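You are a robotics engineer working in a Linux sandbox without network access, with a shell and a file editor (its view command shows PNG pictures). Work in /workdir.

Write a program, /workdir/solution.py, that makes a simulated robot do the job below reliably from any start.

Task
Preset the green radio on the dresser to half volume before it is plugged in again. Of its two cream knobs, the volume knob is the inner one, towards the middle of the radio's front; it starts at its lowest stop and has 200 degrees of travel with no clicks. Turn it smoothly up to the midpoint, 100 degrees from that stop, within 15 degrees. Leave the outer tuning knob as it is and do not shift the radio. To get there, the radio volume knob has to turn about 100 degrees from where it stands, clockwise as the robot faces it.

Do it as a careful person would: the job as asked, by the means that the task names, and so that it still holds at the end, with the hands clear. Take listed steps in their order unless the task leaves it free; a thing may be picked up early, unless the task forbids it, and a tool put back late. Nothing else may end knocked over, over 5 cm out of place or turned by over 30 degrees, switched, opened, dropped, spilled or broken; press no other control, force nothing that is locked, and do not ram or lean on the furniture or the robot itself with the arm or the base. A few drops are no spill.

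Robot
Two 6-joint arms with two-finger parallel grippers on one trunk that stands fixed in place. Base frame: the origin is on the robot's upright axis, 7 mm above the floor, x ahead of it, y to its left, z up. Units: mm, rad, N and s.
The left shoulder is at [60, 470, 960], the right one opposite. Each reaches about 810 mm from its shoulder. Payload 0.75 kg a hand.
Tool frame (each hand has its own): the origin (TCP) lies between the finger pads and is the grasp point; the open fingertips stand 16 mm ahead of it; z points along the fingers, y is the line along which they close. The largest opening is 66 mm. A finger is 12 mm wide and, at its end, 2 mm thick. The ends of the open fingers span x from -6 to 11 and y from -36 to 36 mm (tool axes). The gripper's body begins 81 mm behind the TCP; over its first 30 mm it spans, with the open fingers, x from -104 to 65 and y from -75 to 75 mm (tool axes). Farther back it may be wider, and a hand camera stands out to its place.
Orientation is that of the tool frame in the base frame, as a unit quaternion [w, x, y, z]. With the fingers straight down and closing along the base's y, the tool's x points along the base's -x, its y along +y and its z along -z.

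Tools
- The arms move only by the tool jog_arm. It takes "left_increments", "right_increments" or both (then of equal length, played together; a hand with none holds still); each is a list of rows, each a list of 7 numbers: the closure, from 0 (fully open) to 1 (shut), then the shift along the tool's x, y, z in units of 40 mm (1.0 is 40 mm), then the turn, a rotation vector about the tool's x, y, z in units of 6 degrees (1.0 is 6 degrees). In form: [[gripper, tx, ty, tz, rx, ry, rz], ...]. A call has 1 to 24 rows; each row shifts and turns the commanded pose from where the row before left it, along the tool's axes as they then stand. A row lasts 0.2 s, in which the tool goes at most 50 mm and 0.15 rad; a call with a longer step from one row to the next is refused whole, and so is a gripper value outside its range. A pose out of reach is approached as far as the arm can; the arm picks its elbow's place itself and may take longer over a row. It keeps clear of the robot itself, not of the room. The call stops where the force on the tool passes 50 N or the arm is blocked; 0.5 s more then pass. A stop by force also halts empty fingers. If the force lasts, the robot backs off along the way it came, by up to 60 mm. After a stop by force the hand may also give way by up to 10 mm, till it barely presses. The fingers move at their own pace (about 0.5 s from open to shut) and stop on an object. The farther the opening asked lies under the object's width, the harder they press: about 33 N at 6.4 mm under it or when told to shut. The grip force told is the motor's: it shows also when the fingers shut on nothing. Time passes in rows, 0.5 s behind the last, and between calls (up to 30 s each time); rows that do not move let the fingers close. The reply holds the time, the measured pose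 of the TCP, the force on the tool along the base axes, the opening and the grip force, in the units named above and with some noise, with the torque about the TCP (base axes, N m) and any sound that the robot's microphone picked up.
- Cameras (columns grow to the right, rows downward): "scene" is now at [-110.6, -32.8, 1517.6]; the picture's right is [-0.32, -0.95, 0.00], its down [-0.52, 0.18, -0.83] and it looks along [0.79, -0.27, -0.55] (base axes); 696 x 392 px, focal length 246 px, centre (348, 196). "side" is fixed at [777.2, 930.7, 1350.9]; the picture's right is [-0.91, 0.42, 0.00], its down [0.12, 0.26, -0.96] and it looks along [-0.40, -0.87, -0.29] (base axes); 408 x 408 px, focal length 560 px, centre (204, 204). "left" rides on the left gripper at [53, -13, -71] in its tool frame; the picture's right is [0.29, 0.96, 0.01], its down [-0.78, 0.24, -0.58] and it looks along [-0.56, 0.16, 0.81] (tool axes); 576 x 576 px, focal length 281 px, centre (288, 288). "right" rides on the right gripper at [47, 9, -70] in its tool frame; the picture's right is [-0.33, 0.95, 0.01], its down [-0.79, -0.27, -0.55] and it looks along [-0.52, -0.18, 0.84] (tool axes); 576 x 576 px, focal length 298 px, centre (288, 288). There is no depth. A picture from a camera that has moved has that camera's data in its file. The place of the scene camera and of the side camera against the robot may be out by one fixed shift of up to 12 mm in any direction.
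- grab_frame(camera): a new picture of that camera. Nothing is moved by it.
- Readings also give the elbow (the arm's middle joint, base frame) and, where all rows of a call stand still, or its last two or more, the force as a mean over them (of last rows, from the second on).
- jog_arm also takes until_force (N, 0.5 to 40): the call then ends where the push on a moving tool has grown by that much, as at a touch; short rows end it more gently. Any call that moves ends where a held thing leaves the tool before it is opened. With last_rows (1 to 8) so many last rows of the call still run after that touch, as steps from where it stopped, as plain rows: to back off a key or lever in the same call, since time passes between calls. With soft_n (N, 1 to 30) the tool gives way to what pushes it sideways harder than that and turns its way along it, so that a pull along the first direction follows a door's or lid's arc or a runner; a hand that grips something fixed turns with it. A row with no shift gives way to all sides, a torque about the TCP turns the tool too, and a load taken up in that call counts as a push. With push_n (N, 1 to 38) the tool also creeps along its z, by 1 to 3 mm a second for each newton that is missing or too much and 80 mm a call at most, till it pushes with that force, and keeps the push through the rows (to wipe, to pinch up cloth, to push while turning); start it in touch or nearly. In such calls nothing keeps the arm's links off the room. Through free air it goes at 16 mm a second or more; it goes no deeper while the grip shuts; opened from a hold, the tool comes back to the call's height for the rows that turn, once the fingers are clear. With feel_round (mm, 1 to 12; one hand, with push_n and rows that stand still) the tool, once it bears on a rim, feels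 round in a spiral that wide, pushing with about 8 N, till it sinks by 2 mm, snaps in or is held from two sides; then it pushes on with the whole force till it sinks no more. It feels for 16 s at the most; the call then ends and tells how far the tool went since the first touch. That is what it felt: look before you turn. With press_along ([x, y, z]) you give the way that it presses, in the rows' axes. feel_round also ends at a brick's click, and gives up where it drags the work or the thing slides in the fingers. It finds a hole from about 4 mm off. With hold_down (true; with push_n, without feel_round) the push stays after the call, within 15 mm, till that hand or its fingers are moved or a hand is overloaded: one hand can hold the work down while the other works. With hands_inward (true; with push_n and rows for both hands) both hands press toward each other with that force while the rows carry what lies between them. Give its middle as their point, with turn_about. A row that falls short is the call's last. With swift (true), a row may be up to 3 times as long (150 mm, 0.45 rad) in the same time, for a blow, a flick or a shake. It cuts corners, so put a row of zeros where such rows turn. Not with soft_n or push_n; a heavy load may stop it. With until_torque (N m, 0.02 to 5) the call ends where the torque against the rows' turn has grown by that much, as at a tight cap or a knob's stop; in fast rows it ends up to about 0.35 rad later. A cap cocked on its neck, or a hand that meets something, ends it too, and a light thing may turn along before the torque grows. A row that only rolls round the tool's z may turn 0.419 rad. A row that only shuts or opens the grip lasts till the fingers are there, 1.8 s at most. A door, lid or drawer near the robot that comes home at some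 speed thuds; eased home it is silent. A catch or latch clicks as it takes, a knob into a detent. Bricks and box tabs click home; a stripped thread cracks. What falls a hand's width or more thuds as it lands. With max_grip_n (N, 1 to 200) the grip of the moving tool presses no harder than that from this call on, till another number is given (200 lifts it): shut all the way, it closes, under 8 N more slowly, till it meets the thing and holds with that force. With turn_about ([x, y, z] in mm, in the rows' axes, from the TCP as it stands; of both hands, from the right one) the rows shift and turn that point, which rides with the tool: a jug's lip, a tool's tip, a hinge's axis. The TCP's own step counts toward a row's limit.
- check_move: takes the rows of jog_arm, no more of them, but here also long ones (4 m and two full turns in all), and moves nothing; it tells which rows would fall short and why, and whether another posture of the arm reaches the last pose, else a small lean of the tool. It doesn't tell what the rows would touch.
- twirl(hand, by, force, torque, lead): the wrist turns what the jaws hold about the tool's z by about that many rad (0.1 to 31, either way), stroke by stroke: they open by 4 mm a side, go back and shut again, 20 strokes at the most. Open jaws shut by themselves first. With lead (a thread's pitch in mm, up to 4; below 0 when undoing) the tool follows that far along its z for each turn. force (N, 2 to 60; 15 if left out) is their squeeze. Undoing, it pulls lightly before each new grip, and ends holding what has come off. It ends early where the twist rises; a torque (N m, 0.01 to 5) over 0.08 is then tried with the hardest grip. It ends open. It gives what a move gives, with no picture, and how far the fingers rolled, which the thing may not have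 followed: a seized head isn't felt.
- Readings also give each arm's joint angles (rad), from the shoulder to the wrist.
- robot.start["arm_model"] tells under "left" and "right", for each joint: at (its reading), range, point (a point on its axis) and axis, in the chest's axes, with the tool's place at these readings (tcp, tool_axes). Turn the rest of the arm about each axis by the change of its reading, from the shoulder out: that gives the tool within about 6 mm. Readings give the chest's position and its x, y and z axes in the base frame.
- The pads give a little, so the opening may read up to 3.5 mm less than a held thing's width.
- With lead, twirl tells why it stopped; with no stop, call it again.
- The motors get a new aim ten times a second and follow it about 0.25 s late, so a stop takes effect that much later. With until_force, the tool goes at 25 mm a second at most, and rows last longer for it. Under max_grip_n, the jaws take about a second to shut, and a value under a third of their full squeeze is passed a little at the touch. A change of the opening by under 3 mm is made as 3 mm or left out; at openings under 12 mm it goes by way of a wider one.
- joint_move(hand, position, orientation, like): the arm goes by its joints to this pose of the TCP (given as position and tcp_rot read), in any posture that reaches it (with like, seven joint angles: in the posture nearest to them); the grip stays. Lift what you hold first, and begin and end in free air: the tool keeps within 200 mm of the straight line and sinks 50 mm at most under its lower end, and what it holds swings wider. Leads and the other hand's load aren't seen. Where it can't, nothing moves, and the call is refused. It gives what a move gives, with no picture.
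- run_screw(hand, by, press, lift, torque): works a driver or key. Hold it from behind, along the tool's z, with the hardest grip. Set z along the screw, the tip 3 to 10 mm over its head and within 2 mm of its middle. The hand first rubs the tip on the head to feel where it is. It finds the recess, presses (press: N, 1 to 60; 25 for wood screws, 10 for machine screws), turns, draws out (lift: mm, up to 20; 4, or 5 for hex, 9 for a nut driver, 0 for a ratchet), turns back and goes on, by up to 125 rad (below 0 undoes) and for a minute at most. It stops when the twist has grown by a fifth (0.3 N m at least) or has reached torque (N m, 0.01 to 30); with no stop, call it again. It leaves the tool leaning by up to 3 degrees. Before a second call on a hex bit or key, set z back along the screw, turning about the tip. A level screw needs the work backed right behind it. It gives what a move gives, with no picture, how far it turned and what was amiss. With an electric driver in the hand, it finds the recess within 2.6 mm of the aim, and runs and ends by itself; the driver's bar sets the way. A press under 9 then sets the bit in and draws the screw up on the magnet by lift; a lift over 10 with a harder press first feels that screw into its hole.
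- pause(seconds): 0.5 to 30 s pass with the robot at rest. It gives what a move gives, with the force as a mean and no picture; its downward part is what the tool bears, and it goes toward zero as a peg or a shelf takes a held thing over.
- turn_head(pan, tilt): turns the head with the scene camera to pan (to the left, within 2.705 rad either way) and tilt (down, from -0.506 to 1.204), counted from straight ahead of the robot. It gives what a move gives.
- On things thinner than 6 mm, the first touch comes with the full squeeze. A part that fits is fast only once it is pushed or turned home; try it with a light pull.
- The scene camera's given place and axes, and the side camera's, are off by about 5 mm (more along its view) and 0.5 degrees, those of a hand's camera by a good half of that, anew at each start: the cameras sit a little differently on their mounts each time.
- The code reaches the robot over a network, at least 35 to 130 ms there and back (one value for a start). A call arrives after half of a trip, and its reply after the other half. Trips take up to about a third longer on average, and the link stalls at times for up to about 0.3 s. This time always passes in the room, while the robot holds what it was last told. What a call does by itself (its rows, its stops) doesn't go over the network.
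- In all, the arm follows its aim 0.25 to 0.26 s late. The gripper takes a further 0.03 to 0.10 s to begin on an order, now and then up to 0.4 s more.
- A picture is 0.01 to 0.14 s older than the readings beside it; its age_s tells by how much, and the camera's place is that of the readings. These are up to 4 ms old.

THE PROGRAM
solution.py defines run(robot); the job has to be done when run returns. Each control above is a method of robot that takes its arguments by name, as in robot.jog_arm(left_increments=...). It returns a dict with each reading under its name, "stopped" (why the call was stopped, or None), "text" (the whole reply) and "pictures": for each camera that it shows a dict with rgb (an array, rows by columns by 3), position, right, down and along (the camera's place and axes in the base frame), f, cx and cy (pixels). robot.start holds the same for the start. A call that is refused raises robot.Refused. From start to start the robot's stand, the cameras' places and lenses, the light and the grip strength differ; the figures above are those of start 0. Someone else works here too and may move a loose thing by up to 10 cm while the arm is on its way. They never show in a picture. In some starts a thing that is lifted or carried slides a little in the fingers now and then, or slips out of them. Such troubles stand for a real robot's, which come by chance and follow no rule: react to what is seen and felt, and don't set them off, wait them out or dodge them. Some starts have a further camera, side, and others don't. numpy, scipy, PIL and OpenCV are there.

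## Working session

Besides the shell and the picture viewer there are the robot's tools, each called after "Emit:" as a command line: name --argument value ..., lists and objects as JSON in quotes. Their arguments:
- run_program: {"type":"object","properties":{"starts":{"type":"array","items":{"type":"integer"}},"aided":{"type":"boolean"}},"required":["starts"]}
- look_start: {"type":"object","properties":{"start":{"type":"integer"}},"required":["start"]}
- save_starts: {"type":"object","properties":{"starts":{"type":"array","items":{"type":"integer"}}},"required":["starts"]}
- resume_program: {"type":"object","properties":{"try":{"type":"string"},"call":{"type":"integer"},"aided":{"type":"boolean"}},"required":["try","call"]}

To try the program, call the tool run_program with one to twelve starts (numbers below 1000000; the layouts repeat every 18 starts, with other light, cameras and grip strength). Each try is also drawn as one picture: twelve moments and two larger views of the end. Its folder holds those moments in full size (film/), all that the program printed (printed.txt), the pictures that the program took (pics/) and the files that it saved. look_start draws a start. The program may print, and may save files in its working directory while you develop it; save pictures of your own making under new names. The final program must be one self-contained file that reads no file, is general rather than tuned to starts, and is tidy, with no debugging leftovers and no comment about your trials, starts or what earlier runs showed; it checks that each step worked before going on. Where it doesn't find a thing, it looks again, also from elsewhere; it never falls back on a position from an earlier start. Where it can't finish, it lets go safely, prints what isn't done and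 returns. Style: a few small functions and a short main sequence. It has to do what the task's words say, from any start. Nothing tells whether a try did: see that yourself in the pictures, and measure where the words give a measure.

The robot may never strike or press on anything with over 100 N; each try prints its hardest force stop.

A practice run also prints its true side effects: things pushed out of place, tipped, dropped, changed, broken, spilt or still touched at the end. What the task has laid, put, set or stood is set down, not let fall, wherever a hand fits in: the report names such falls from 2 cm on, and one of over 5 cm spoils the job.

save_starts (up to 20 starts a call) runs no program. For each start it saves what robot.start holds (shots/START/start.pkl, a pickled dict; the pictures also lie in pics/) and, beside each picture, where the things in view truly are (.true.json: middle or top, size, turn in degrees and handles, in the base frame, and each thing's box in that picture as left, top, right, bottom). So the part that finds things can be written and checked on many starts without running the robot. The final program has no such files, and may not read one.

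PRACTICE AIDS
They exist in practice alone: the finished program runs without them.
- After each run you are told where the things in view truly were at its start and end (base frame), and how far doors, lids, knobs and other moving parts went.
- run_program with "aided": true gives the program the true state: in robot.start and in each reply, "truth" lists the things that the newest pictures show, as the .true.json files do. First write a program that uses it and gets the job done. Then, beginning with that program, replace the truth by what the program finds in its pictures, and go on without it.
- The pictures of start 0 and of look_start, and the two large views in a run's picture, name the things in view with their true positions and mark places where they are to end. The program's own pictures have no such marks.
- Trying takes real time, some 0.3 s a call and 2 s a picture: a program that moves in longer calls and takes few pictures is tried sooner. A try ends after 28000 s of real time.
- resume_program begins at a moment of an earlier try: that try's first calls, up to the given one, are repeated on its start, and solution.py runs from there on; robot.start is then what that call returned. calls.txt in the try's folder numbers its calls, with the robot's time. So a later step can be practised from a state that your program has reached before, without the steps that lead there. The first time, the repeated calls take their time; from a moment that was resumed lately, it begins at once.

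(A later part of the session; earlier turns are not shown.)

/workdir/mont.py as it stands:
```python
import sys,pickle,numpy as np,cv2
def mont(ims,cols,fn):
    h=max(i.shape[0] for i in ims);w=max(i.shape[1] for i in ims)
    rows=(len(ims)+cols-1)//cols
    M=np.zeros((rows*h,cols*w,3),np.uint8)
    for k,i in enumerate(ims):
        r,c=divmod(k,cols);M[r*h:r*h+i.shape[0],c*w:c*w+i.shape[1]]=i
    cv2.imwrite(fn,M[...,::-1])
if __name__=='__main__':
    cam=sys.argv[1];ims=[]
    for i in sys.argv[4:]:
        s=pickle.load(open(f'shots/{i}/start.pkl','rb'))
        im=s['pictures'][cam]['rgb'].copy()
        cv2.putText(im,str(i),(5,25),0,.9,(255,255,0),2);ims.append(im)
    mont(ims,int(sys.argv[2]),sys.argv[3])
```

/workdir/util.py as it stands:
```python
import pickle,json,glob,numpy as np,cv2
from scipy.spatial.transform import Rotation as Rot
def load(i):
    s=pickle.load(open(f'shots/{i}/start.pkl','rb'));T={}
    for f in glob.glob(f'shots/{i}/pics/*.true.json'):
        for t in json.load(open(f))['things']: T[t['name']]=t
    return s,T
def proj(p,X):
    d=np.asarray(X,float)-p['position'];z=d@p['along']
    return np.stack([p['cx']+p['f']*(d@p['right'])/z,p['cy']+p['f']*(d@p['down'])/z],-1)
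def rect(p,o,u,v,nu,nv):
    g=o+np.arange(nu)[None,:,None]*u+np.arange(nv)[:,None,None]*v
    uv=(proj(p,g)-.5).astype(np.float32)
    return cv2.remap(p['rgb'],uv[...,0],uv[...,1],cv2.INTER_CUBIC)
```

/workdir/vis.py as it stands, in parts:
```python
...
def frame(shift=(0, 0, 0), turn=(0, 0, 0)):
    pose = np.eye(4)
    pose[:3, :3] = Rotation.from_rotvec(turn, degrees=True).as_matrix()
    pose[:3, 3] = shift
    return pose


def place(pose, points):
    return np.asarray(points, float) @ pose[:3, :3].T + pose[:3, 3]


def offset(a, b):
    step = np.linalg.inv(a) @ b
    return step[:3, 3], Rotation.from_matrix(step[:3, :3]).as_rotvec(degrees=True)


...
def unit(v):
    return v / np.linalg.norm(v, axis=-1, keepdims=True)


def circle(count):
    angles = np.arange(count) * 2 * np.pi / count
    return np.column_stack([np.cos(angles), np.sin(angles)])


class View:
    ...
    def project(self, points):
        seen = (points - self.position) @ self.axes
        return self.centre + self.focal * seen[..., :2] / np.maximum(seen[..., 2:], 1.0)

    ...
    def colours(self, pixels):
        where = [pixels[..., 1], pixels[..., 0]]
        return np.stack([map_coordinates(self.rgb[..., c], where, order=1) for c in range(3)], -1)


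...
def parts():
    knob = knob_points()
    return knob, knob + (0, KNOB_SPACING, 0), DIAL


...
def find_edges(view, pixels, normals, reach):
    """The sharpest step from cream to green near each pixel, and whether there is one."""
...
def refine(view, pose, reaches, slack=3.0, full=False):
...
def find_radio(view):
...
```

```bash
cd /workdir; cat > ba.py <<'E'
from util import *
import vis,time
from vis import *
from scipy.sparse import lil_matrix
np.set_printoptions(precision=2,suppress=True)
V=[]
for d in sorted(glob.glob('runs/004_*'))+['runs/003_start0']:
    L=[(t,r) for t,r in pickle.load(open(d+'/log.pkl','rb')) if 'left' in r['pictures'] and t not in('park','shut','half')]
    pose=None
    for tag,r in L:
        v=View(r['pictures']['left'])
        pose=find_radio(v) if pose is None else pose
        pose,good=refine(v,pose,(25,12,5,3));V.append([d,tag,v,pose])
def setm(m):
    vis.KNOB_PROFILE=[(m[0],0.),(m[0],m[1]),(m[2],m[3]),(m[4],m[5])]
    vis.DIAL=np.array([[m[6],m[8],m[10]],[m[7],m[8],m[10]],[m[7],m[9],m[10]],[m[6],m[9],m[10]]])
m=np.array([18,6,15,20,13.5,22,45,75,-20,80,0.])
def out2(v,pose,cnt):
    pts=[]
    for knob in vis.parts()[:2]: pts.append(knob[np.argmax(v.project(place(pose,knob))@circle(36).T,axis=0)])
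    for a,b,c in zip(vis.DIAL,np.roll(vis.DIAL,-1,axis=0),cnt): pts.append(np.linspace(a,b,c)[1:-1])
    return np.vstack(pts)
for it in range(9):
    setm(m);H=np.zeros((11,11));gr=np.zeros(11);st=[]
    cnt=[int(np.linalg.norm(b-a)/4) for a,b in zip(vis.DIAL,np.roll(vis.DIAL,-1,axis=0))]
    for e in V:
        setm(m);v=e[2];e[3],good,ed,n,x,g=refine(v,e[3],(6,4),slack=30,full=True)
        if it<3: good=(np.abs(g)<3)&find_edges(v,ed,n,3)[1]
        st.append((good.mean(),g[good].std(),x[6]))
        def res(mm,y):
            setm(mm);p=e[3]@frame(y[:3],y[3:6]);return (((ed-v.project(place(p,out2(v,p,cnt))))*n).sum(1)-x[6]-y[6])[good]
        r0=res(m,np.zeros(7));A=np.stack([(res(m+.01*d,np.zeros(7))-r0)/.01 for d in np.eye(11)],1);B=np.stack([(res(m,.01*d)-r0)/.01 for d in np.eye(7)],1)
        P=np.eye(len(r0))-B@np.linalg.pinv(B);H+=A.T@P@A;gr+=A.T@P@r0
    m=m-np.linalg.solve(H+3*np.eye(11),gr);print(m,np.mean(st,0),np.min(st,0),np.max(st,0))
pickle.dump(V,open('V.pkl','wb'))
E
python3 ba.py
```

```text
[ 18.14   6.22  14.74  18.95  13.03  21.61  46.66  73.31 -20.23  80.21
  -0.16] [ 0.75  0.82 -0.48] [ 0.39  0.47 -1.95] [0.97 1.31 0.37]
[ 17.98   6.45  14.33  19.28  12.87  21.4   46.92  72.99 -20.02  80.08
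   0.33] [ 0.9   0.22 -0.36] [ 0.4   0.14 -0.55] [ 1.    0.36 -0.17]
[ 17.95   6.56  14.27  19.37  12.82  21.3   46.92  72.95 -20.    80.06
   0.46] [0.9  0.14 0.08] [ 0.4   0.08 -0.08] [1.   0.25 0.14]
[ 17.93   6.6   14.24  19.4   12.81  21.27  46.92  72.93 -19.98  80.05
   0.5 ] [0.9  0.12 0.11] [ 0.4   0.08 -0.04] [1.   0.17 0.18]
[ 17.93   6.6   14.24  19.4   12.83  21.26  46.92  72.93 -19.99  80.05
   0.51] [0.9  0.12 0.14] [ 0.39  0.08 -0.01] [1.   0.19 0.22]
[ 17.93   6.6   14.24  19.41  12.83  21.25  46.92  72.93 -19.99  80.05
   0.51] [0.9  0.12 0.14] [ 0.39  0.08 -0.01] [1.   0.19 0.21]
[ 17.93   6.6   14.24  19.4   12.83  21.24  46.92  72.93 -19.98  80.05
   0.51] [0.9  0.12 0.14] [ 0.39  0.08 -0.01] [1.   0.19 0.21]
[ 17.93   6.59  14.24  19.4   12.83  21.23  46.92  72.93 -19.98  80.05
   0.51] [0.9  0.12 0.14] [ 0.39  0.08 -0.01] [1.   0.19 0.21]
[ 17.93   6.59  14.24  19.4   12.84  21.22  46.92  72.93 -19.98  80.05
   0.52] [0.9  0.12 0.14] [ 0.39  0.08 -0.01] [1.   0.19 0.22]
```

```bash
cd /workdir; sed -i 's/^KNOB_PROFILE.*/KNOB_PROFILE = [(17.95, 0.5), (17.95, 7.1), (14.25, 19.9), (12.85, 21.75)]/; s/^DIAL = .*/DIAL = np.array([[47, -20, 0], [73, -20, 0], [73, 80, 0], [47, 80, 0]], float)/' vis.py
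cat >> util.py <<'E'
def tool(r,h='left'):
    T=np.eye(4);T[:3,:3]=Rot.from_quat(r[h+'_tcp_rot'],scalar_first=True).as_matrix();T[:3,3]=r[h+'_position'];return T
E
cat > t8.py <<'E'
from util import *
from vis import *
from mont import mont
ims=[]
for d in sorted(glob.glob('runs/004_*')):
    L=dict(pickle.load(open(d+'/log.pkl','rb')));r=L['130'];v=View(r['pictures']['left']);T=tool(r['last'])
    for s in(-1,1):
        P=v.project(place(T,[[6,33*s,16],[-6,33*s,16],[6,35*s,16],[0,33*s,16],[6,33*s,0]]));c=P[3].astype(int)-[30,20]
        im=cv2.resize(r['pictures']['left']['rgb'][c[1]:c[1]+60,c[0]:c[0]+60],None,fx=4,fy=4,interpolation=cv2.INTER_CUBIC)
        im=(255*(im/255)**.6).astype(np.uint8)
        for p in P: cv2.circle(im,tuple(((p-c+.5)*4).astype(int).tolist()),2,(255,0,255),-1)
        ims.append(im)
mont(ims[:18],6,'view/a.png')
E
python3 t8.py
```

```text
(no output)
```

View /workdir/view/a.png

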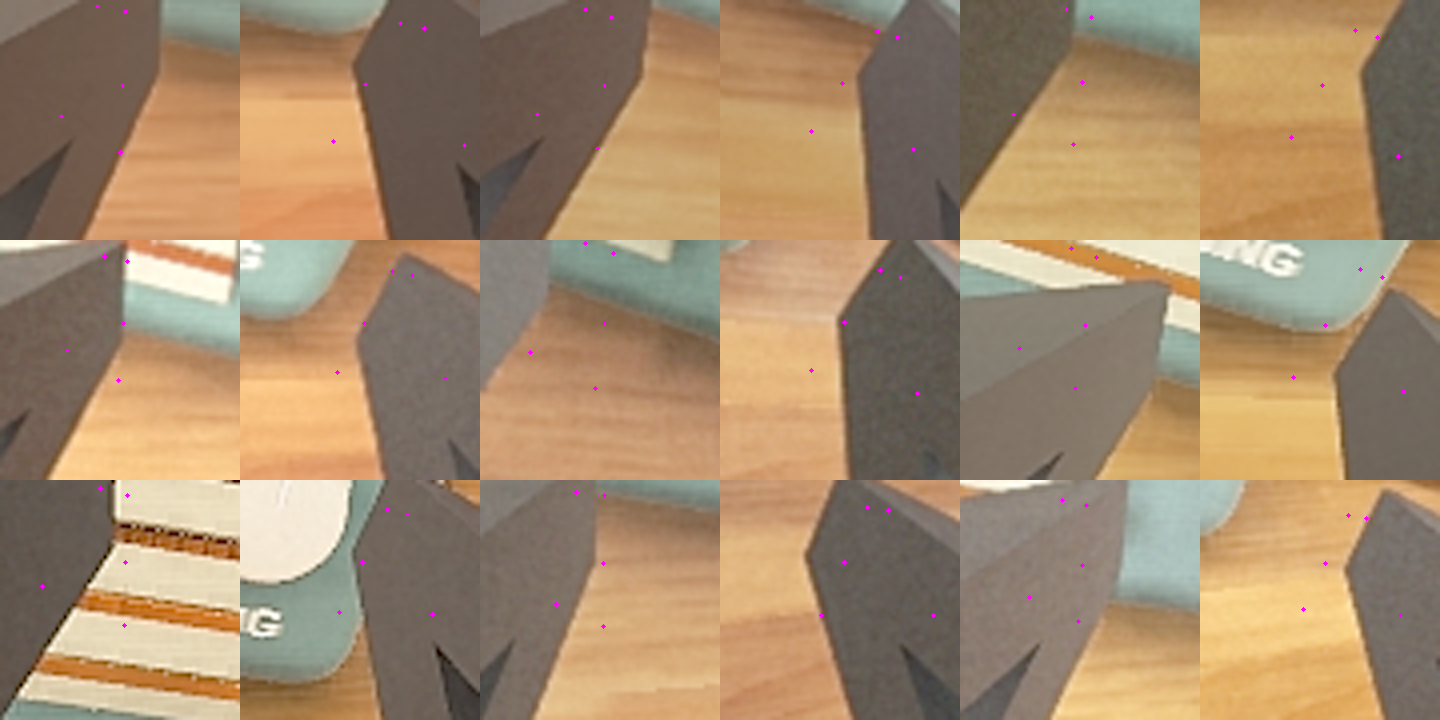

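```bash
cd /workdir; cat > ba2.py <<'E'
from util import *
from vis import *
np.set_printoptions(precision=2,suppress=True)
def fmodel(m):
    return np.array([[m[0],0,-20],[m[1],0,m[2]],[m[3],0,m[4]],[m[5],m[6],14],[m[7],m[8],0]])
def fpts(v,T,w,m):
    F=fmodel(m);P=[];N=[]
    for s in(-1,1):
        c=(F+[0,w/2,0])*[1,s,1]
        for (i,j),n in zip([(0,1),(1,2),(3,4)],(16,8,12)):
            P.append(np.linspace(c[i],c[j],n)[1:-1]);a=unit(np.subtract(*v.project(place(T,[c[j],c[i]]))))
            N.append(np.tile([s*a[1],-s*a[0]],(n-2,1)))
    return np.vstack(P),np.vstack(N)
def lum(v,px): return np.log(v.colours(px).max(-1)+10)
def grid(v,T,w,m):
    P,N=fpts(v,T,w,m);best=np.zeros(3)
    for span,step,gap in((10,1,3),(1.2,.2,1)):
        g=best+np.array(list(itertools.product(np.arange(-span,span+.01,step),repeat=3)))
        px=v.project(place(T,P[None]-g[:,None]))
        sc=np.tanh(lum(v,px+gap*N)-lum(v,px-gap*N)).mean(1);best=g[sc.argmax()]
    return best,sc.max()
S=[]
for d in sorted(glob.glob('runs/004_*')):
    L=dict(pickle.load(open(d+'/log.pkl','rb')));r=L['130'];S.append([d,View(r['pictures']['left']),tool(r['last']),r['last']['left_width']])
for i in sorted(int(x.split('/')[1]) for x in glob.glob('shots/*')):
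    s,_=load(i)
    for h in('left','right'): S.append([f'{i}{h}',View(s['pictures'][h]),tool(s,h),s[h+'_width']])
m=np.array([-8,1,16,7.5,16,8,3,10,10.])
for it in range(8):
    H=np.zeros((9,9));gr=np.zeros(9);st=[]
    for e in S:
        _,v,T,w=e[:4]
        if it in(0,3): e[4:]=[grid(v,T,w,m)[0]]
        P,N=fpts(v,T,w,m);px=v.project(place(T,P-e[4]));rch=8 if it<3 else 3;steps=np.arange(-rch,rch,.1);line=px[:,None]+steps[:,None]*N[:,None]
        dr=v.colours(line+N[:,None]).max(-1)-v.colours(line-N[:,None]).max(-1);ed=px+steps[dr.argmax(1)][:,None]*N
        def res(mm,c): return ((ed-v.project(place(T,fpts(v,T,w,mm)[0]-c)))*N).sum(1)
        e[4]=least_squares(lambda c:res(m,c),e[4],loss='soft_l1',f_scale=.5).x;c=e[4]
        r0=res(m,c);W=1/np.sqrt(1+(r0/(3 if it<3 else .5))**2);st.append(np.median(abs(r0)))
        A=np.stack([(res(m+.01*d,c)-r0)/.01*W for d in np.eye(9)],1);B=np.stack([(res(m,c+.01*d)-r0)/.01*W for d in np.eye(3)],1)
        A=np.r_[A,np.zeros((3,9))];B=np.r_[B,np.eye(3)*.1];r0=np.r_[r0*W,c*.1]
        Pm=np.eye(len(r0))-B@np.linalg.pinv(B);H+=A.T@Pm@A;gr+=A.T@Pm@r0;e[5:]=[np.linalg.pinv(B)@A]
    dm=-np.linalg.solve(H+.1*np.eye(9),gr);m=m+dm
    for e in S: e[4]=e[4]-e[5]@dm
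    C=np.array([e[4] for e in S]);print(m,np.mean(st).round(2),np.max(st).round(2),C.mean(0),C.std(0),abs(C).max(0))
for e in S[:12]:
    L=dict(pickle.load(open(e[0]+'/log.pkl','rb')));pose=find_radio(e[1]);X=[]
    for tag in('r-50','r50'):
        v=View(L[tag]['pictures']['left']);pose,good=refine(v,pose,(25,12,5,3),30);X.append((pose,tool(L[tag]['last']),good.mean()))
    (a,Ta,ga),(b,Tb,gb)=X;k=[0,0,-15]
    c=np.linalg.lstsq((Ta-Tb)[:3,:2],place(b,k)-place(a,k))[0]
    print(e[0][9:],e[4],[x[4] for x in S if x[0]==e[0][14:]+'left'][0],'roll',c,c-e[4][:2],offset(a,b)[1],round(ga,2),round(gb,2))
E
python3 ba2.py
```

```text
[-7.68 -0.   18.33  6.19 18.13  9.83  3.3  12.4  10.  ] 1.02 1.81 [-0.22 -0.96  1.9 ] [2.93 2.09 4.02] [ 7.72  6.88 13.47]
[-7.26  0.1  20.34  0.62 20.26 11.14  3.87 13.86 10.31] 0.71 2.29 [ 0.31 -0.97  4.42] [2.94 2.08 4.07] [ 8.35  6.96 16.81]
[-7.08  0.36 21.75 -6.78 22.66 11.95  4.41 14.81 10.42] 0.73 1.97 [ 0.61 -0.96  6.31] [2.93 2.09 4.07] [ 8.64  6.98 20.13]
[-7.64  0.04 21.43 -8.7  22.35 11.63  3.23 14.45  9.33] 0.63 1.13 [ 0.38 -1.08  5.28] [2.67 2.14 3.1 ] [ 8.15  7.04 11.29]
[ -7.71   0.07  20.81 -10.48  21.66  11.43   2.48  14.23   8.67] 0.58 1.02 [ 0.25 -1.08  4.28] [2.68 2.13 3.14] [ 8.05  7.06 10.24]
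[ -7.73   0.08  20.12 -11.06  20.9   11.12   2.14  13.95   8.2 ] 0.52 1.03 [ 0.13 -1.08  3.34] [2.67 2.13 3.17] [7.95 7.05 9.48]
[ -7.75   0.09  19.84 -11.45  20.56  10.96   1.96  13.79   8.03] 0.51 1.07 [ 0.08 -1.08  2.84] [2.67 2.12 3.17] [7.91 7.05 9.14]
[ -7.7    0.11  19.5  -11.58  20.12  10.79   1.83  13.64   7.84] 0.48 1.01 [ 0.04 -1.08  2.31] [2.67 2.11 3.13] [7.85 7.03 8.56]
start1 [ 1.22 -0.73 -3.71] [ 1.13 -0.91 -3.02] roll [-0.16 -1.16] [-1.38 -0.43] [-0.38  0.38  0.09] 0.84 0.55
start11 [-0.76 -1.27  0.26] [-0.97 -0.87  0.77] roll [-1.19 -1.92] [-0.43 -0.65] [ 0.13 -0.33  0.27] 0.73 0.39
start14 [-5.98  0.68  7.84] [-6.    0.77  7.81] roll [-6.37  0.34] [-0.39 -0.33] [0.05 0.1  0.09] 0.97 0.89
start16 [1.15 0.53 2.97] [1.83 0.44 2.48] roll [0.94 0.21] [-0.22 -0.32] [ 0.51 -0.14  0.2 ] 0.87 0.87
start25 [-3.47  3.51  6.58] [-3.57  3.78  6.78] roll [-4.41  3.24] [-0.94 -0.26] [-0.02  0.16  0.03] 0.94 0.75
start3 [ 5.58 -4.15 -0.78] [ 4.91 -4.46 -0.32] roll [ 4.85 -5.41] [-0.73 -1.26] [ 0.1  -0.44  0.09] 0.87 0.85
start4 [-1.06  1.46  0.96] [-1.32  1.32  1.44] roll [-2.27  1.27] [-1.21 -0.19] [0.16 0.39 0.49] 0.86 0.94
start5 [ 1.73  2.22 -1.73] [ 1.34  2.37 -0.93] roll [1.19 1.73] [-0.53 -0.5 ] [0.29 0.26 0.04] 0.95 0.88
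start6 [ 0.07 -2.08  2.03] [ 0.32 -1.93  1.38] roll [-0.38 -2.25] [-0.45 -0.17] [0.09 0.31 0.28] 0.95 0.98
start7 [ 7.5  -1.32 -3.07] [ 7.85 -1.31 -2.84] roll [ 7.45 -1.57] [-0.05 -0.25] [0.48 0.38 0.04] 0.92 0.77
start8 [ 1.45 -3.51 -0.37] [ 1.22 -3.24  0.39] roll [ 0.97 -4.94] [-0.47 -1.43] [ 0.18 -0.71  0.11] 0.93 0.91
start9 [-3.88 -0.31  7.52] [-3.87 -0.55  7.13] roll [-5.06 -1.12] [-1.18 -0.81] [-0.14  0.2   0.12] 0.87 0.82
```

```bash
cd /workdir; cat > t9.py <<'E'
from util import *
from vis import *
from mont import mont
ims=[]
for st,c in (('14',[-6.2,.5,5.5]),('6',[-.2,-2.1,0]),('16',[1.,.4,.6])):
    L=dict(pickle.load(open(f'runs/004_start{st}/log.pkl','rb')));r=L['130'];p=r['pictures']['left'];T=tool(r['last'])
    for s in(-1,1):
        im=rect(p,place(T,np.array([25,33*s,-30])-c),T[:3,2]/8,-T[:3,0]/8,440,320);im=(255*(im/255)**.6).astype(np.uint8)
        for x in(-10,0,10,20):
            for z in(-20,-10,0,10,20): cv2.drawMarker(im,((z+30)*8,(25-x)*8),(255,0,255) if x or z else (0,255,0),0,8)
        ims.append(im)
mont(ims[::2]+ims[1::2],3,'view/a.png')
E
python3 t9.py
```

```text
(no output)
```

View /workdir/view/a.png

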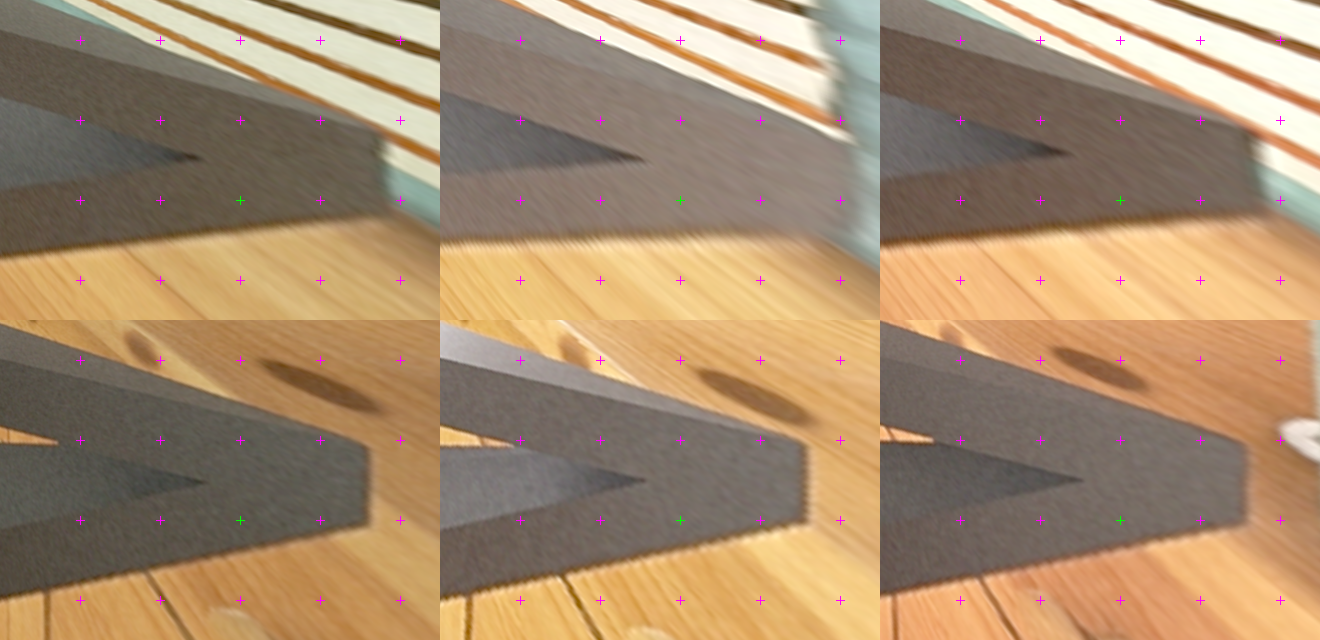

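```bash
cd /workdir; python3 - <<'E'
s=open('ba2.py').read()
s=s.replace("[[m[0],0,-20],[m[1],0,m[2]],[m[3],0,m[4]],[m[5],m[6],14],[m[7],m[8],0]]","[[m[0],m[3],-20],[m[1],m[4],m[2]],[m[1]+9.6,m[4],m[2]],[m[5],m[6],14],[m[7],m[8],0]]")
s=s.replace("m=np.array([-8,1,16,7.5,16,8,3,10,10.])","m=np.array([-7.7,-.3,16,.5,-.3,10,2.5,13,7.])").replace("rch=8 if it<3 else 3","rch=4 if it<3 else 2.5").replace("(3 if it<3 else .5)","(1.5 if it<3 else .5)").replace("range(8)","range(10)")
open('ba2.py','w').write(s)
E
python3 ba2.py
```

```text
[-10.88   0.21  14.12   2.47  -0.34   9.62   2.77  12.56   8.3 ] 0.58 1.52 [ 0.39 -1.13 -1.29] [2.75 2.04 3.37] [8.29 6.76 9.03]
[-11.51   0.24  13.46   2.65  -0.54   9.43   2.23  12.29   8.24] 0.28 0.75 [ 0.12 -1.13 -1.43] [2.75 2.05 3.37] [8.02 6.79 9.12]
[-11.34   0.4   13.     2.48  -0.75   9.45   1.76  12.3    7.83] 0.26 0.81 [-0.04 -1.12 -1.35] [2.74 2.07 3.37] [7.85 6.85 9.37]
[-11.15   0.66  13.11   2.42  -0.83   9.71   1.71  12.55   7.8 ] 0.26 0.78 [-0.11 -1.04 -0.62] [2.88 2.09 3.81] [ 7.93  6.89 11.19]
[-11.01   0.78  13.05   2.38  -0.87   9.8    1.64  12.65   7.7 ] 0.27 0.91 [-0.05 -1.04 -0.58] [2.88 2.09 3.8 ] [ 8.    6.88 11.29]
[-10.94   0.85  12.98   2.36  -0.89   9.85   1.56  12.69   7.65] 0.27 0.87 [-0.03 -1.04 -0.58] [2.88 2.09 3.79] [ 8.01  6.89 11.26]
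[-10.87   0.91  12.9    2.32  -0.93   9.88   1.5   12.72   7.61] 0.27 0.86 [-0.02 -1.04 -0.57] [2.87 2.09 3.79] [ 8.03  6.9  11.34]
[-10.75   1.    12.76   2.25  -0.99   9.92   1.39  12.75   7.49] 0.26 0.83 [-0.03 -1.03 -0.55] [2.87 2.1  3.78] [ 8.02  6.92 11.36]
[-10.66   1.05  12.66   2.22  -1.02   9.95   1.31  12.79   7.4 ] 0.26 0.84 [-0.02 -1.03 -0.58] [2.87 2.1  3.78] [ 8.03  6.92 11.28]
[-10.56   1.11  12.53   2.17  -1.06   9.96   1.24  12.83   7.23] 0.27 0.8 [-0.02 -1.03 -0.6 ] [2.87 2.1  3.78] [ 8.02  6.94 11.18]
start1 [ 1.31 -0.92 -6.9 ] [ 1.3  -1.01 -6.68] roll [-0.16 -1.16] [-1.47 -0.24] [-0.38  0.38  0.09] 0.84 0.55
start11 [-0.57 -1.59 -3.33] [-0.66 -1.14 -3.15] roll [-1.19 -1.92] [-0.63 -0.33] [ 0.13 -0.33  0.27] 0.73 0.39
start14 [-5.59  0.43  3.78] [-5.72  0.57  4.04] roll [-6.37  0.34] [-0.77 -0.09] [0.05 0.1  0.09] 0.97 0.89
start16 [ 1.37  0.35 -0.62] [ 1.87  0.42 -0.39] roll [0.94 0.21] [-0.43 -0.14] [ 0.51 -0.14  0.2 ] 0.87 0.87
start25 [-3.27  3.31  3.15] [-3.47  3.72  3.62] roll [-4.41  3.24] [-1.14 -0.07] [-0.02  0.16  0.03] 0.94 0.75
start3 [ 5.99 -4.55 -4.72] [ 5.25 -4.78 -4.21] roll [ 4.85 -5.41] [-1.14 -0.86] [ 0.1  -0.44  0.09] 0.87 0.85
start4 [-0.96  1.36 -1.59] [-1.24  1.31 -1.7 ] roll [-2.27  1.27] [-1.31 -0.09] [0.16 0.39 0.49] 0.86 0.94
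start5 [ 1.98  2.   -5.35] [ 1.82  1.99 -5.28] roll [1.19 1.73] [-0.79 -0.28] [0.29 0.26 0.04] 0.95 0.88
start6 [ 0.48 -2.5  -2.12] [ 0.45 -2.   -1.84] roll [-0.38 -2.25] [-0.86  0.25] [0.09 0.31 0.28] 0.95 0.98
start7 [ 7.67 -1.43 -6.42] [ 8.02 -1.4  -6.27] roll [ 7.45 -1.57] [-0.23 -0.14] [0.48 0.38 0.04] 0.92 0.77
start8 [ 1.86 -4.1  -4.36] [ 1.77 -3.82 -4.18] roll [ 0.97 -4.94] [-0.89 -0.84] [ 0.18 -0.71  0.11] 0.93 0.91
start9 [-3.67 -0.49  3.88] [-3.77 -0.6   4.02] roll [-5.06 -1.12] [-1.39 -0.63] [-0.14  0.2   0.12] 0.87 0.82
```

```bash
cd /workdir; python3 - <<'E'
s=open('ba2.py').read()
s=s[:s.index("S=[]")]+'''
from mont import mont
m=np.array([-10.9,.8,13,2.35,-.9,9.85,1.56,12.7,7.65])
G=[]
for d in sorted(glob.glob('runs/004_*'))+['runs/003_start0']:
    L=dict(pickle.load(open(d+'/log.pkl','rb')))
    if '003' in d:
        s,_=load(0);v0=View(s['pictures']['left']);vs=[]
        for t,w in(('130',66.1),('half',33.),('half',33.)):
            v=View(L[t]['pictures']['left']);v.axes=v0.axes;v.position=v0.position;vs.append((v,tool(s),w))
        G.append([d,vs,grid(*vs[0],m)[0],None]);continue
    vs=[(View(L[t]['pictures']['left']),tool(L[t]['last']),L[t]['last']['left_width']) for t in('130','r-50','r50')]
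    pose=find_radio(vs[0][0]);X=[]
    for v,T,w in vs[1:]: pose,good=refine(v,pose,(25,12,5,3),30);X.append((pose,T))
    (a,Ta),(b,Tb)=X;k=[0,0,-15];c=np.linalg.lstsq((Ta-Tb)[:3,:2],place(b,k)-place(a,k))[0]
    G.append([d,vs,grid(*vs[0],m)[0],c])
def edges(v,T,w,m,c,rch):
    P,N=fpts(v,T,w,m);px=v.project(place(T,P-c));steps=np.arange(-rch,rch,.1);line=px[:,None]+steps[:,None]*N[:,None]
    dr=v.colours(line+N[:,None]).max(-1)-v.colours(line-N[:,None]).max(-1);return px+steps[dr.argmax(1)][:,None]*N,N
for it,rch in enumerate((6,5,4,3,3)):
    E=[[edges(*x,m,g[2],rch) for x in g[1]] for g in G]
    def res(y):
        mm=y[:9];out=[[10*(mm[2]-16)]]
        for g,e,c in zip(G,E,y[9:].reshape(-1,3)):
            for (v,T,w),(ed,N) in zip(g[1],e): out.append(((ed-v.project(place(T,fpts(v,T,w,mm)[0]-c)))*N).sum(1))
            if g[3] is not None: out.append((c[:2]-g[3])*.5)
        return np.concatenate(out)
    f=least_squares(res,np.r_[m,np.ravel([g[2] for g in G])],loss='soft_l1',f_scale=.5,max_nfev=15);m=f.x[:9]
    for g,c in zip(G,f.x[9:].reshape(-1,3)): g[2]=c
    print(m,np.median(abs(f.fun)),np.mean([g[2] for g in G],0))
for g in G: print(g[0][9:],g[2],None if g[3] is None else g[2][:2]-g[3],[x[2] for x in g[1]],*[grid(*x,m)[0]-g[2] for x in g[1]])
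ims=[]
for g,j in((G[-1],0),(G[-1],1),(G[8],0),(G[8],1)):
    v,T,w=g[1][j];px=v.project(place(T,fpts(v,T,w,m)[0]-g[2]));c=px.mean(0).astype(int)-[160,75]
    im=cv2.resize(v.rgb[c[1]:c[1]+190,c[0]:c[0]+320].astype(np.uint8),None,fx=2,fy=2,interpolation=cv2.INTER_CUBIC)
    for p in px: cv2.circle(im,tuple(((p-c+.5)*2).astype(int).tolist()),1,(255,0,255),-1)
    ims.append(im)
mont(ims,2,'view/a.png')
'''
open('ba3.py','w').write(s)
E
python3 ba3.py
```

```text
[-14.64  -1.09  15.98   3.63  -0.27   8.6    3.73  11.36  10.09] 0.43306453257159216 [-0.25 -1.1  -1.12]
[-14.68  -1.24  15.99   3.64  -0.19   8.49   3.91  11.29  10.11] 0.4279708928379793 [-0.25 -1.12 -1.31]
[-14.68  -1.25  16.     3.66  -0.17   8.4    4.09  11.32   9.94] 0.4298127316140908 [-0.25 -1.13 -1.36]
[-14.7   -1.32  15.99   3.67  -0.12   8.37   4.02  11.26   9.99] 0.4113340085844746 [-0.25 -1.15 -1.49]
[-14.71  -1.35  15.99   3.68  -0.12   8.37   4.04  11.24  10.  ] 0.4105693848449837 [-0.25 -1.15 -1.51]
start1 [ 0.35 -1.37 -6.13] [ 0.51 -0.21] [65.9, 50.0, 50.0] [-0.15 -0.03  0.33] [-0.35 -0.03  0.13] [0.05 0.17 1.13]
start11 [-1.35 -1.61 -2.66] [-0.16  0.31] [65.9, 50.0, 50.0] [-0.25 -0.39  0.66] [-0.05  0.21  0.66] [-0.25  0.01  0.46]
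start14 [-6.51  0.23  4.87] [-0.14 -0.12] [65.9, 49.9, 49.9] [-0.29 -0.03  0.33] [-0.09  0.17  0.33] [ 0.31 -0.03  0.33]
start16 [0.59 0.07 0.49] [-0.35 -0.14] [66.0, 49.9, 49.9] [-0.39 -0.07  0.51] [-0.19  0.13  0.71] [0.01 0.13 0.71]
start25 [-4.2   3.27  3.94] [0.21 0.03] [66.1, 50.0, 50.0] [-0.2  -0.27  0.66] [-3.4   2.53  6.86] [-0.2   0.33  1.06]
start3 [ 5.06 -5.01 -3.83] [0.21 0.39] [66.0, 49.9, 49.9] [ 0.14  0.01 -0.17] [-2.86  2.21  5.83] [-0.26  0.01  1.03]
start4 [-2.22  1.15 -0.7 ] [ 0.05 -0.12] [66.0, 49.9, 49.9] [0.02 0.05 0.5 ] [ 0.22 -0.15 -0.1 ] [-0.38  0.05  0.5 ]
start5 [ 1.16  1.57 -4.79] [-0.03 -0.16] [65.9, 50.0, 50.0] [-0.16  0.03  0.79] [-0.16  0.03  0.39] [ 0.04  0.03 -0.01]
start6 [-0.43 -2.93 -1.43] [-0.05 -0.68] [65.9, 49.9, 49.9] [-0.17 -0.07  0.63] [-2.37  1.93  4.83] [-0.17  0.13  0.43]
start7 [ 7.04 -1.78 -6.22] [-0.4  -0.22] [65.9, 49.9, 49.9] [-0.44 -0.02  1.22] [-2.44  1.98  5.42] [-0.24  0.38  1.02]
start8 [ 0.93 -4.49 -3.81] [-0.05  0.45] [65.9, 49.9, 49.9] [-0.13 -0.31  0.61] [-1.73  1.69  3.61] [-0.13  0.29  0.81]
start9 [-4.85 -1.16  4.91] [ 0.21 -0.03] [65.9, 49.9, 49.9] [0.05 0.36 0.49] [-0.35 -0.24  0.29] [-0.15 -0.04  0.69]
start0 [ 1.22 -2.91 -4.3 ] None [66.1, 33.0, 33.0] [-0.22  0.11  0.3 ] [-0.22  0.11  1.1 ] [-0.22  0.11  1.1 ]
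```

View /workdir/view/a.png

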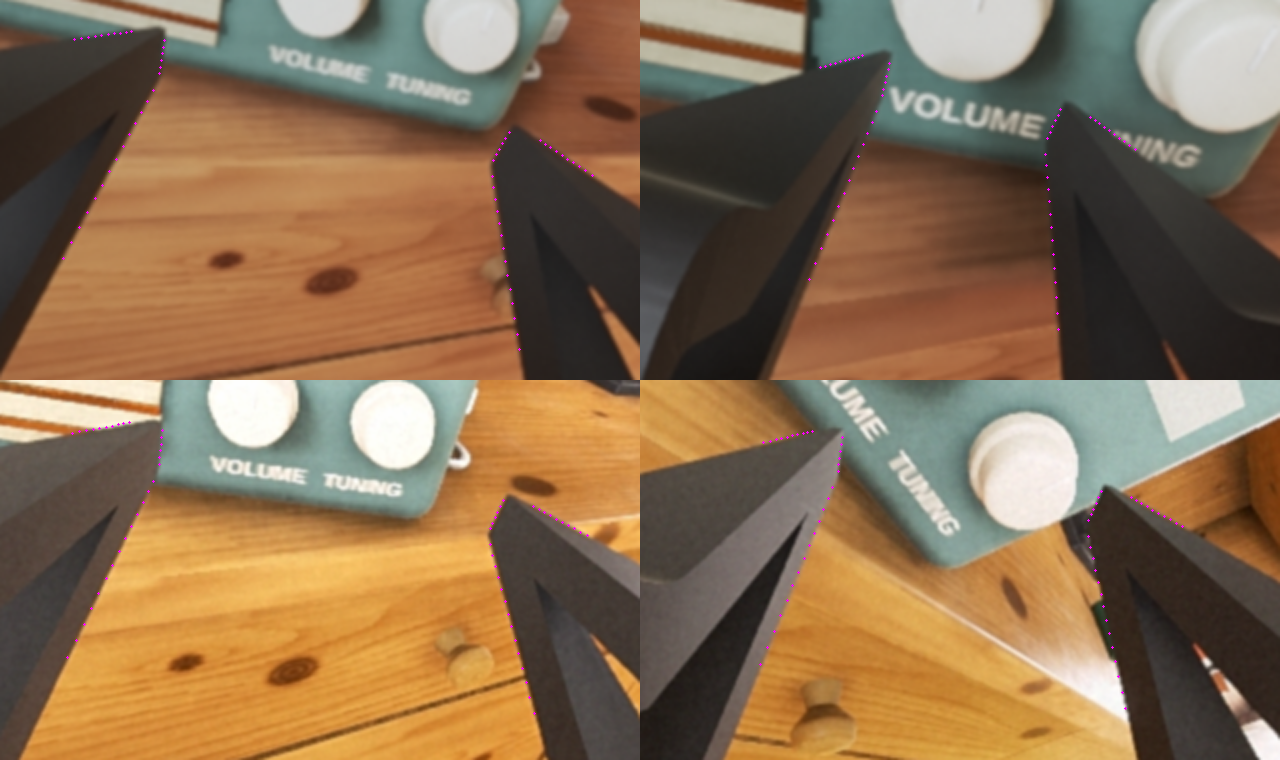

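```bash
cd /workdir; cat >> vis.py <<'E'

FINGER_EDGES = np.array([[[-14.7, 3.7, -20], [-1.35, -0.1, 16]],
                         [[-1.35, -0.1, 16], [8.25, -0.1, 16]],
                         [[8.4, 4.0, 14], [11.25, 10.0, 0]]])

def mount_error(view, tool, opening):
    points, normals = [], []
    for side in (-1, 1):
        for a, b in (FINGER_EDGES + (0, opening / 2, 0)) * (1, side, 1):
            along = unit(np.subtract(*view.project(place(tool, [b, a]))))
            points.append(np.linspace(a, b, 12)[1:-1])
            normals.append(np.tile([side * along[1], -side * along[0]], (10, 1)))
    points, normals = np.vstack(points), np.vstack(normals)
    best = np.zeros(3)
    for step, gap in ((1.2, 2.5), (0.5, 1.2), (0.15, 0.8)):
        tried = best + step * np.array(list(itertools.product(range(-10, 11), repeat=3)))
        pixels = view.project(place(tool, points - tried[:, None]))
        inside, outside = (np.log(view.colours(pixels + k * normals).max(-1) + 10) for k in (-gap, gap))
        contrast = np.tanh(3 * (outside - inside)).mean(1)
        best = tried[contrast.argmax()]
    return best, contrast.max()

def pointer_angle(view, pose, full=False):
    rays = circle(360)[:, None, None]
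    along, across = np.arange(3, 11, 0.4)[:, None], np.array([-1.3, 0, 1.3])[:, None, None]
    spots = rays * along + rays[..., ::-1] * (-1, 1) * across
    strips = view.colours(view.project(place(pose, np.insert(spots, 2, -22.3, axis=-1))))
    ridge = np.median(strips[:, 1] - strips[:, ::2].mean(1), axis=1)
    ridge = np.linalg.norm(ridge - np.median(ridge, axis=0), axis=1)
    angle = int(ridge.argmax())
    rival = np.roll(ridge, -angle)[30:-30].max()
    return (angle+180)%360-180, round(float(ridge[angle]),1), round(float(ridge[angle] / (rival + 0.1)),1)
E
cat > t10.py <<'E'
from util import *
from vis import *
import time
np.set_printoptions(precision=1,suppress=True)
for d in sorted(glob.glob('runs/004_*')):
    L=dict(pickle.load(open(d+'/log.pkl','rb')));s,_=load(d[14:])
    vs=[(View(L[t]['pictures']['left']),tool(L[t]['last']),L[t]['last']['left_width']) for t in('130','r-50','r50','park')]+[(View(s['pictures']['left']),tool(s),s['left_width'])]
    t=time.time();E=[mount_error(*x) for x in vs];t=time.time()-t
    pose=find_radio(vs[0][0]);A=[]
    for v,_,_ in vs[:3]:
        pose,_=refine(v,pose,(25,12,5,3));A.append(pointer_angle(v,pose))
    print(d[9:],E[0][0],*[e[0]-E[0][0] for e in E[1:]],np.round([e[1] for e in E],2).tolist(),A)
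print(t/5)
E
python3 t10.py | sed 's/\(0\.[0-9][0-9]\)[0-9]*/\1/g'
```

```text
start1 [ 0.1 -1.3 -5.8] [ 0.2 -0.2 -1. ] [0.4 0.1 0.5] [-0.1 -1.2  0.5] [ 0.1 -0.2  0.5] [0.81, 0.63, 0.82, 0.86, 0.87] [(-2, 7.5, 8.2), (-1, 14.2, 11.0), (8, 24.5, 28.8)]
start11 [-1.6 -2.  -2.2] [ 0.2  0.5 -0. ] [0.1 0.5 0.1] [-0.7 -0.7  0.2] [-0.1  0.5  0.3] [0.74, 0.80, 0.89, 0.81, 0.87] [(6, 4.5, 3.1), (-4, 2.7, 1.4), (6, 19.9, 8.7)]
start14 [-6.7  0.1  5. ] [0.2 0.2 0. ] [0.3 0.1 0.5] [ 0.2 -0.7  0.3] [-0.2  0.2  0.5] [0.87, 0.68, 0.91, 0.75, 0.89] [(7, 14.6, 6.4), (6, 21.8, 5.7), (7, 29.6, 9.2)]
start16 [0.3 0.  0.6] [0.2 0.1 0.4] [0.2 0.3 1. ] [ 0.  -0.7  0.6] [0.5 0.  0.4] [0.86, 0.75, 0.83, 0.81, 0.87] [(17, 2.3, 1.2), (7, 5.8, 2.2), (7, 24.8, 10.8)]
start25 [-4.5  3.   4.8] [-3.1  2.8  5.9] [0.2 0.5 0. ] [-0.3 -0.6 -0.7] [-0.   0.4  0.3] [0.74, 0.55, 0.75, 0.87, 0.87] [(-2, 5.5, 1.7), (-9, 17.2, 4.7), (-2, 7.4, 2.6)]
start3 [ 5.1 -5.  -3.8] [-0.8  0.6  1.8] [-0.3  0.   1. ] [-0.7 -1.5  0.2] [-0.7 -0.3  0.6] [0.79, 0.62, 0.85, 0.83, 0.89] [(8, 8.9, 8.8), (-2, 7.2, 4.5), (7, 22.2, 15.4)]
start4 [-2.   1.2 -0.4] [-0.2 -0.1 -0.2] [-0.5  0.   0.1] [-0.2 -0.8 -0.3] [-0.5 -0.1  0.2] [0.76, 0.79, 0.74, 0.89, 0.87] [(-5, 17.0, 9.7), (-1, 14.6, 5.9), (9, 28.5, 14.3)]
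start5 [ 1.1  1.6 -4.1] [ 0.1  0.  -0.5] [ 0.1  0.1 -0.5] [-1.1 -1.1  0.4] [ 0.   0.  -0.2] [0.75, 0.73, 0.87, 0.85, 0.89] [(-3, 9.7, 3.6), (-3, 8.6, 2.6), (8, 20.2, 7.5)]
start6 [-0.5 -3.  -1.1] [-2.2  2.1  4.2] [-0.   0.3  0.1] [-0.6 -1.   0.6] [0.  0.5 0.4] [0.82, 0.5, 0.87, 0.81, 0.87] [(7, 5.3, 3.0), (-3, 10.9, 3.4), (9, 3.5, 1.8)]
start7 [ 6.7 -1.9 -5.3] [-2.   2.   4.2] [ 0.2  0.4 -0.5] [-0.7 -0.1  0. ] [0.4 0.1 0.2] [0.75, 0.55, 0.68, 0.88, 0.86] [(-2, 4.0, 1.8), (-1, 7.5, 3.2), (7, 12.7, 4.2)]
start8 [ 0.8 -4.8 -3.4] [-0.2  0.5 -0.1] [0.  0.5 0.2] [-0.2 -0.7  0.1] [0.  0.2 0.1] [0.85, 0.66, 0.88, 0.81, 0.87] [(8, 8.4, 4.4), (-3, 10.2, 3.7), (8, 26.0, 9.1)]
start9 [-4.6 -0.8  5.3] [-0.5 -0.5 -0.3] [-0.3 -0.3  0. ] [-1.2 -1.2  0.7] [-0.2 -0.2  0. ] [0.86, 0.62, 0.91, 0.74, 0.86] [(6, 4.8, 1.9), (7, 16.9, 6.4), (7, 26.7, 10.8)]
0.45
```

```bash
cd /workdir; cat >> vis.py <<'E'

def pointer_angle(view, pose):
    rays = circle(360)[:, None, None]
    along, across = np.arange(2.5, 10.6, 0.4)[:, None], np.arange(-2.1, 2.2, 0.3)[:, None, None]
    spots = rays * along + rays[..., ::-1] * (-1, 1) * across
    strips = view.colours(view.project(place(pose, np.insert(spots, 2, -22.3, axis=-1))))
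    slope = np.median(strips[:, 2:] - strips[:, :-2], axis=2)
    from scipy.ndimage import gaussian_filter1d
    ridge = gaussian_filter1d(np.sqrt(slope.var(axis=1).sum(1)), 2, mode='wrap')
    angle = int(ridge.argmax())
    rival = np.roll(ridge, -angle)[45:-45].max()
    return (angle+180)%360-180, round(float(ridge[angle]),1), round(float(ridge[angle] / (rival + 0.1)),1)
E
cat > t10.py <<'E'
from util import *
from vis import *
import time
np.set_printoptions(precision=1,suppress=True)
def cam(v): T=np.eye(4);T[:3,:3]=v.axes;T[:3,3]=v.position;return T
for d in sorted(glob.glob('runs/004_*')):
    L=dict(pickle.load(open(d+'/log.pkl','rb')));s,_=load(d[14:]);v0=View(s['pictures']['left']);M=np.linalg.inv(cam(v0))@tool(s)
    vs=[(v:=View(L[t]['pictures']['left']),cam(v)@M,L[t]['last']['left_width']) for t in('130','r-50','r50','park')]+[(v0,tool(s),s['left_width'])]
    E=[mount_error(*x) for x in vs]
    pose=find_radio(vs[0][0]);A=[]
    for v,_,_ in vs[:3]:
        pose,_=refine(v,pose,(25,12,5,3));A.append(pointer_angle(v,pose))
    print(d[9:],E[0][0],*[e[0]-E[0][0] for e in E[1:]],[int(100*e[1]) for e in E],A)
E
python3 t10.py
```

```text
start1 [ 0.1 -1.3 -5.8] [ 0.3 -0.2 -0.5] [ 0.3 -0.2 -0. ] [ 0.  -0.1  0.7] [ 0.1 -0.2  0.5] [81, 64, 80, 87, 88] [(1, 2.7, 6.3), (-2, 5.8, 15.6), (1, 10.7, 24.4)]
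start11 [-1.7 -1.6 -2.2] [0.1 0.  0.2] [0.1 0.  0.2] [0.  0.  0.2] [0.  0.  0.4] [75, 79, 90, 81, 86] [(3, 1.8, 2.7), (-1, 1.3, 1.9), (0, 9.3, 10.9)]
start14 [-6.8  0.3  5.3] [0.2 0.  0. ] [0.  0.  0.4] [ 0.  -0.1  0. ] [0.  0.  0.2] [88, 68, 91, 75, 90] [(2, 6.2, 6.2), (1, 10.3, 6.6), (2, 12.5, 8.5)]
start16 [0.9 0.1 0.6] [-0.  -0.1  0.5] [ 0.  -0.1  0.2] [-0.  -0.1  0.2] [-0.  -0.1  0.5] [87, 76, 83, 83, 86] [(9, 1.1, 1.2), (-1, 2.5, 2.2), (2, 9.8, 10.4)]
start25 [-4.6  3.4  5. ] [-3.2  2.5  6.4] [-0.   0.   0.5] [0.1 0.  0. ] [0.1 0.  0. ] [74, 55, 76, 91, 86] [(-1, 2.4, 1.9), (0, 9.2, 5.5), (1, 3.3, 2.4)]
start3 [ 4.5 -5.3 -3.6] [-2.7  2.2  5.9] [-0.2  0.2  0.8] [0.  0.  0.4] [0.  0.  0.4] [81, 61, 86, 83, 89] [(1, 4.1, 8.5), (-2, 3.1, 5.3), (1, 9.7, 15.1)]
start4 [-2.2  1.2 -0.6] [-0.1 -0.1 -0.3] [-0.1  0.  -0.1] [-0.1  0.  -0.1] [-0.3 -0.1  0.4] [76, 77, 74, 90, 87] [(-4, 6.8, 7.1), (-1, 9.1, 6.9), (1, 14.4, 14.3)]
start5 [ 0.9  1.6 -4.4] [ 0.3 -0.2 -0.4] [ 0.3 -0.1 -0.1] [0.  0.  0.2] [0.2 0.  0.1] [74, 72, 86, 85, 90] [(2, 3.7, 3.2), (1, 3.9, 2.7), (3, 8.5, 6.5)]
start6 [-0.5 -2.5 -1. ] [-2.2  2.   4.4] [0.  0.  0.3] [0.  0.  0.3] [0.  0.  0.3] [82, 49, 88, 83, 88] [(3, 1.9, 2.0), (1, 4.3, 2.7), (1, 1.4, 1.8)]
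start7 [ 7.  -1.8 -5.3] [-2.4  2.   5. ] [ 0.  -0.1 -0.1] [0.  0.  0.3] [0.  0.  0.2] [74, 55, 68, 88, 85] [(0, 1.7, 1.8), (-2, 4.2, 3.6), (1, 5.6, 4.3)]
start8 [ 0.8 -4.5 -3.4] [0.  0.  0.4] [0.  0.  0.4] [0.  0.  0.1] [ 0.  -0.1  0.1] [85, 66, 89, 81, 88] [(1, 4.0, 4.1), (0, 4.5, 3.6), (1, 11.3, 9.5)]
start9 [-4.8 -1.1  5.3] [0.  0.1 0. ] [ 0.2  0.  -0.2] [ 0.   0.  -0.2] [0. 0. 0.] [85, 62, 90, 77, 85] [(1, 1.7, 1.6), (1, 8.2, 6.8), (2, 10.5, 9.0)]
```

```bash
cd /workdir; cat > t11.py <<'E'
from util import *
from vis import *
from mont import mont
def cam(v): T=np.eye(4);T[:3,:3]=v.axes;T[:3,3]=v.position;return T
ims=[]
for st in(6,25):
    L=dict(pickle.load(open(f'runs/004_start{st}/log.pkl','rb')));s,_=load(st);v0=View(s['pictures']['left']);M=np.linalg.inv(cam(v0))@tool(s)
    e,_=mount_error(v0,tool(s),s['left_width'])
    for t in('r-50','r50'):
        v=View(L[t]['pictures']['left']);T=cam(v)@M
        P=np.vstack([np.linspace(a,b,8) for side in(-1,1) for a,b in (FINGER_EDGES+(0,25,0))*(1,side,1)])
        px=v.project(place(T,P-e));c=px.mean(0).astype(int)-[130,50]
        im=cv2.resize(L[t]['pictures']['left']['rgb'][c[1]:c[1]+150,c[0]:c[0]+260],None,fx=2.5,fy=2.5,interpolation=cv2.INTER_CUBIC)
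        for p in px: cv2.circle(im,tuple(((p-c+.5)*2.5).astype(int).tolist()),1,(255,0,255),-1)
        ims.append(im)
mont(ims,2,'view/a.png')
E
python3 t11.py
```

```text
(no output)
```

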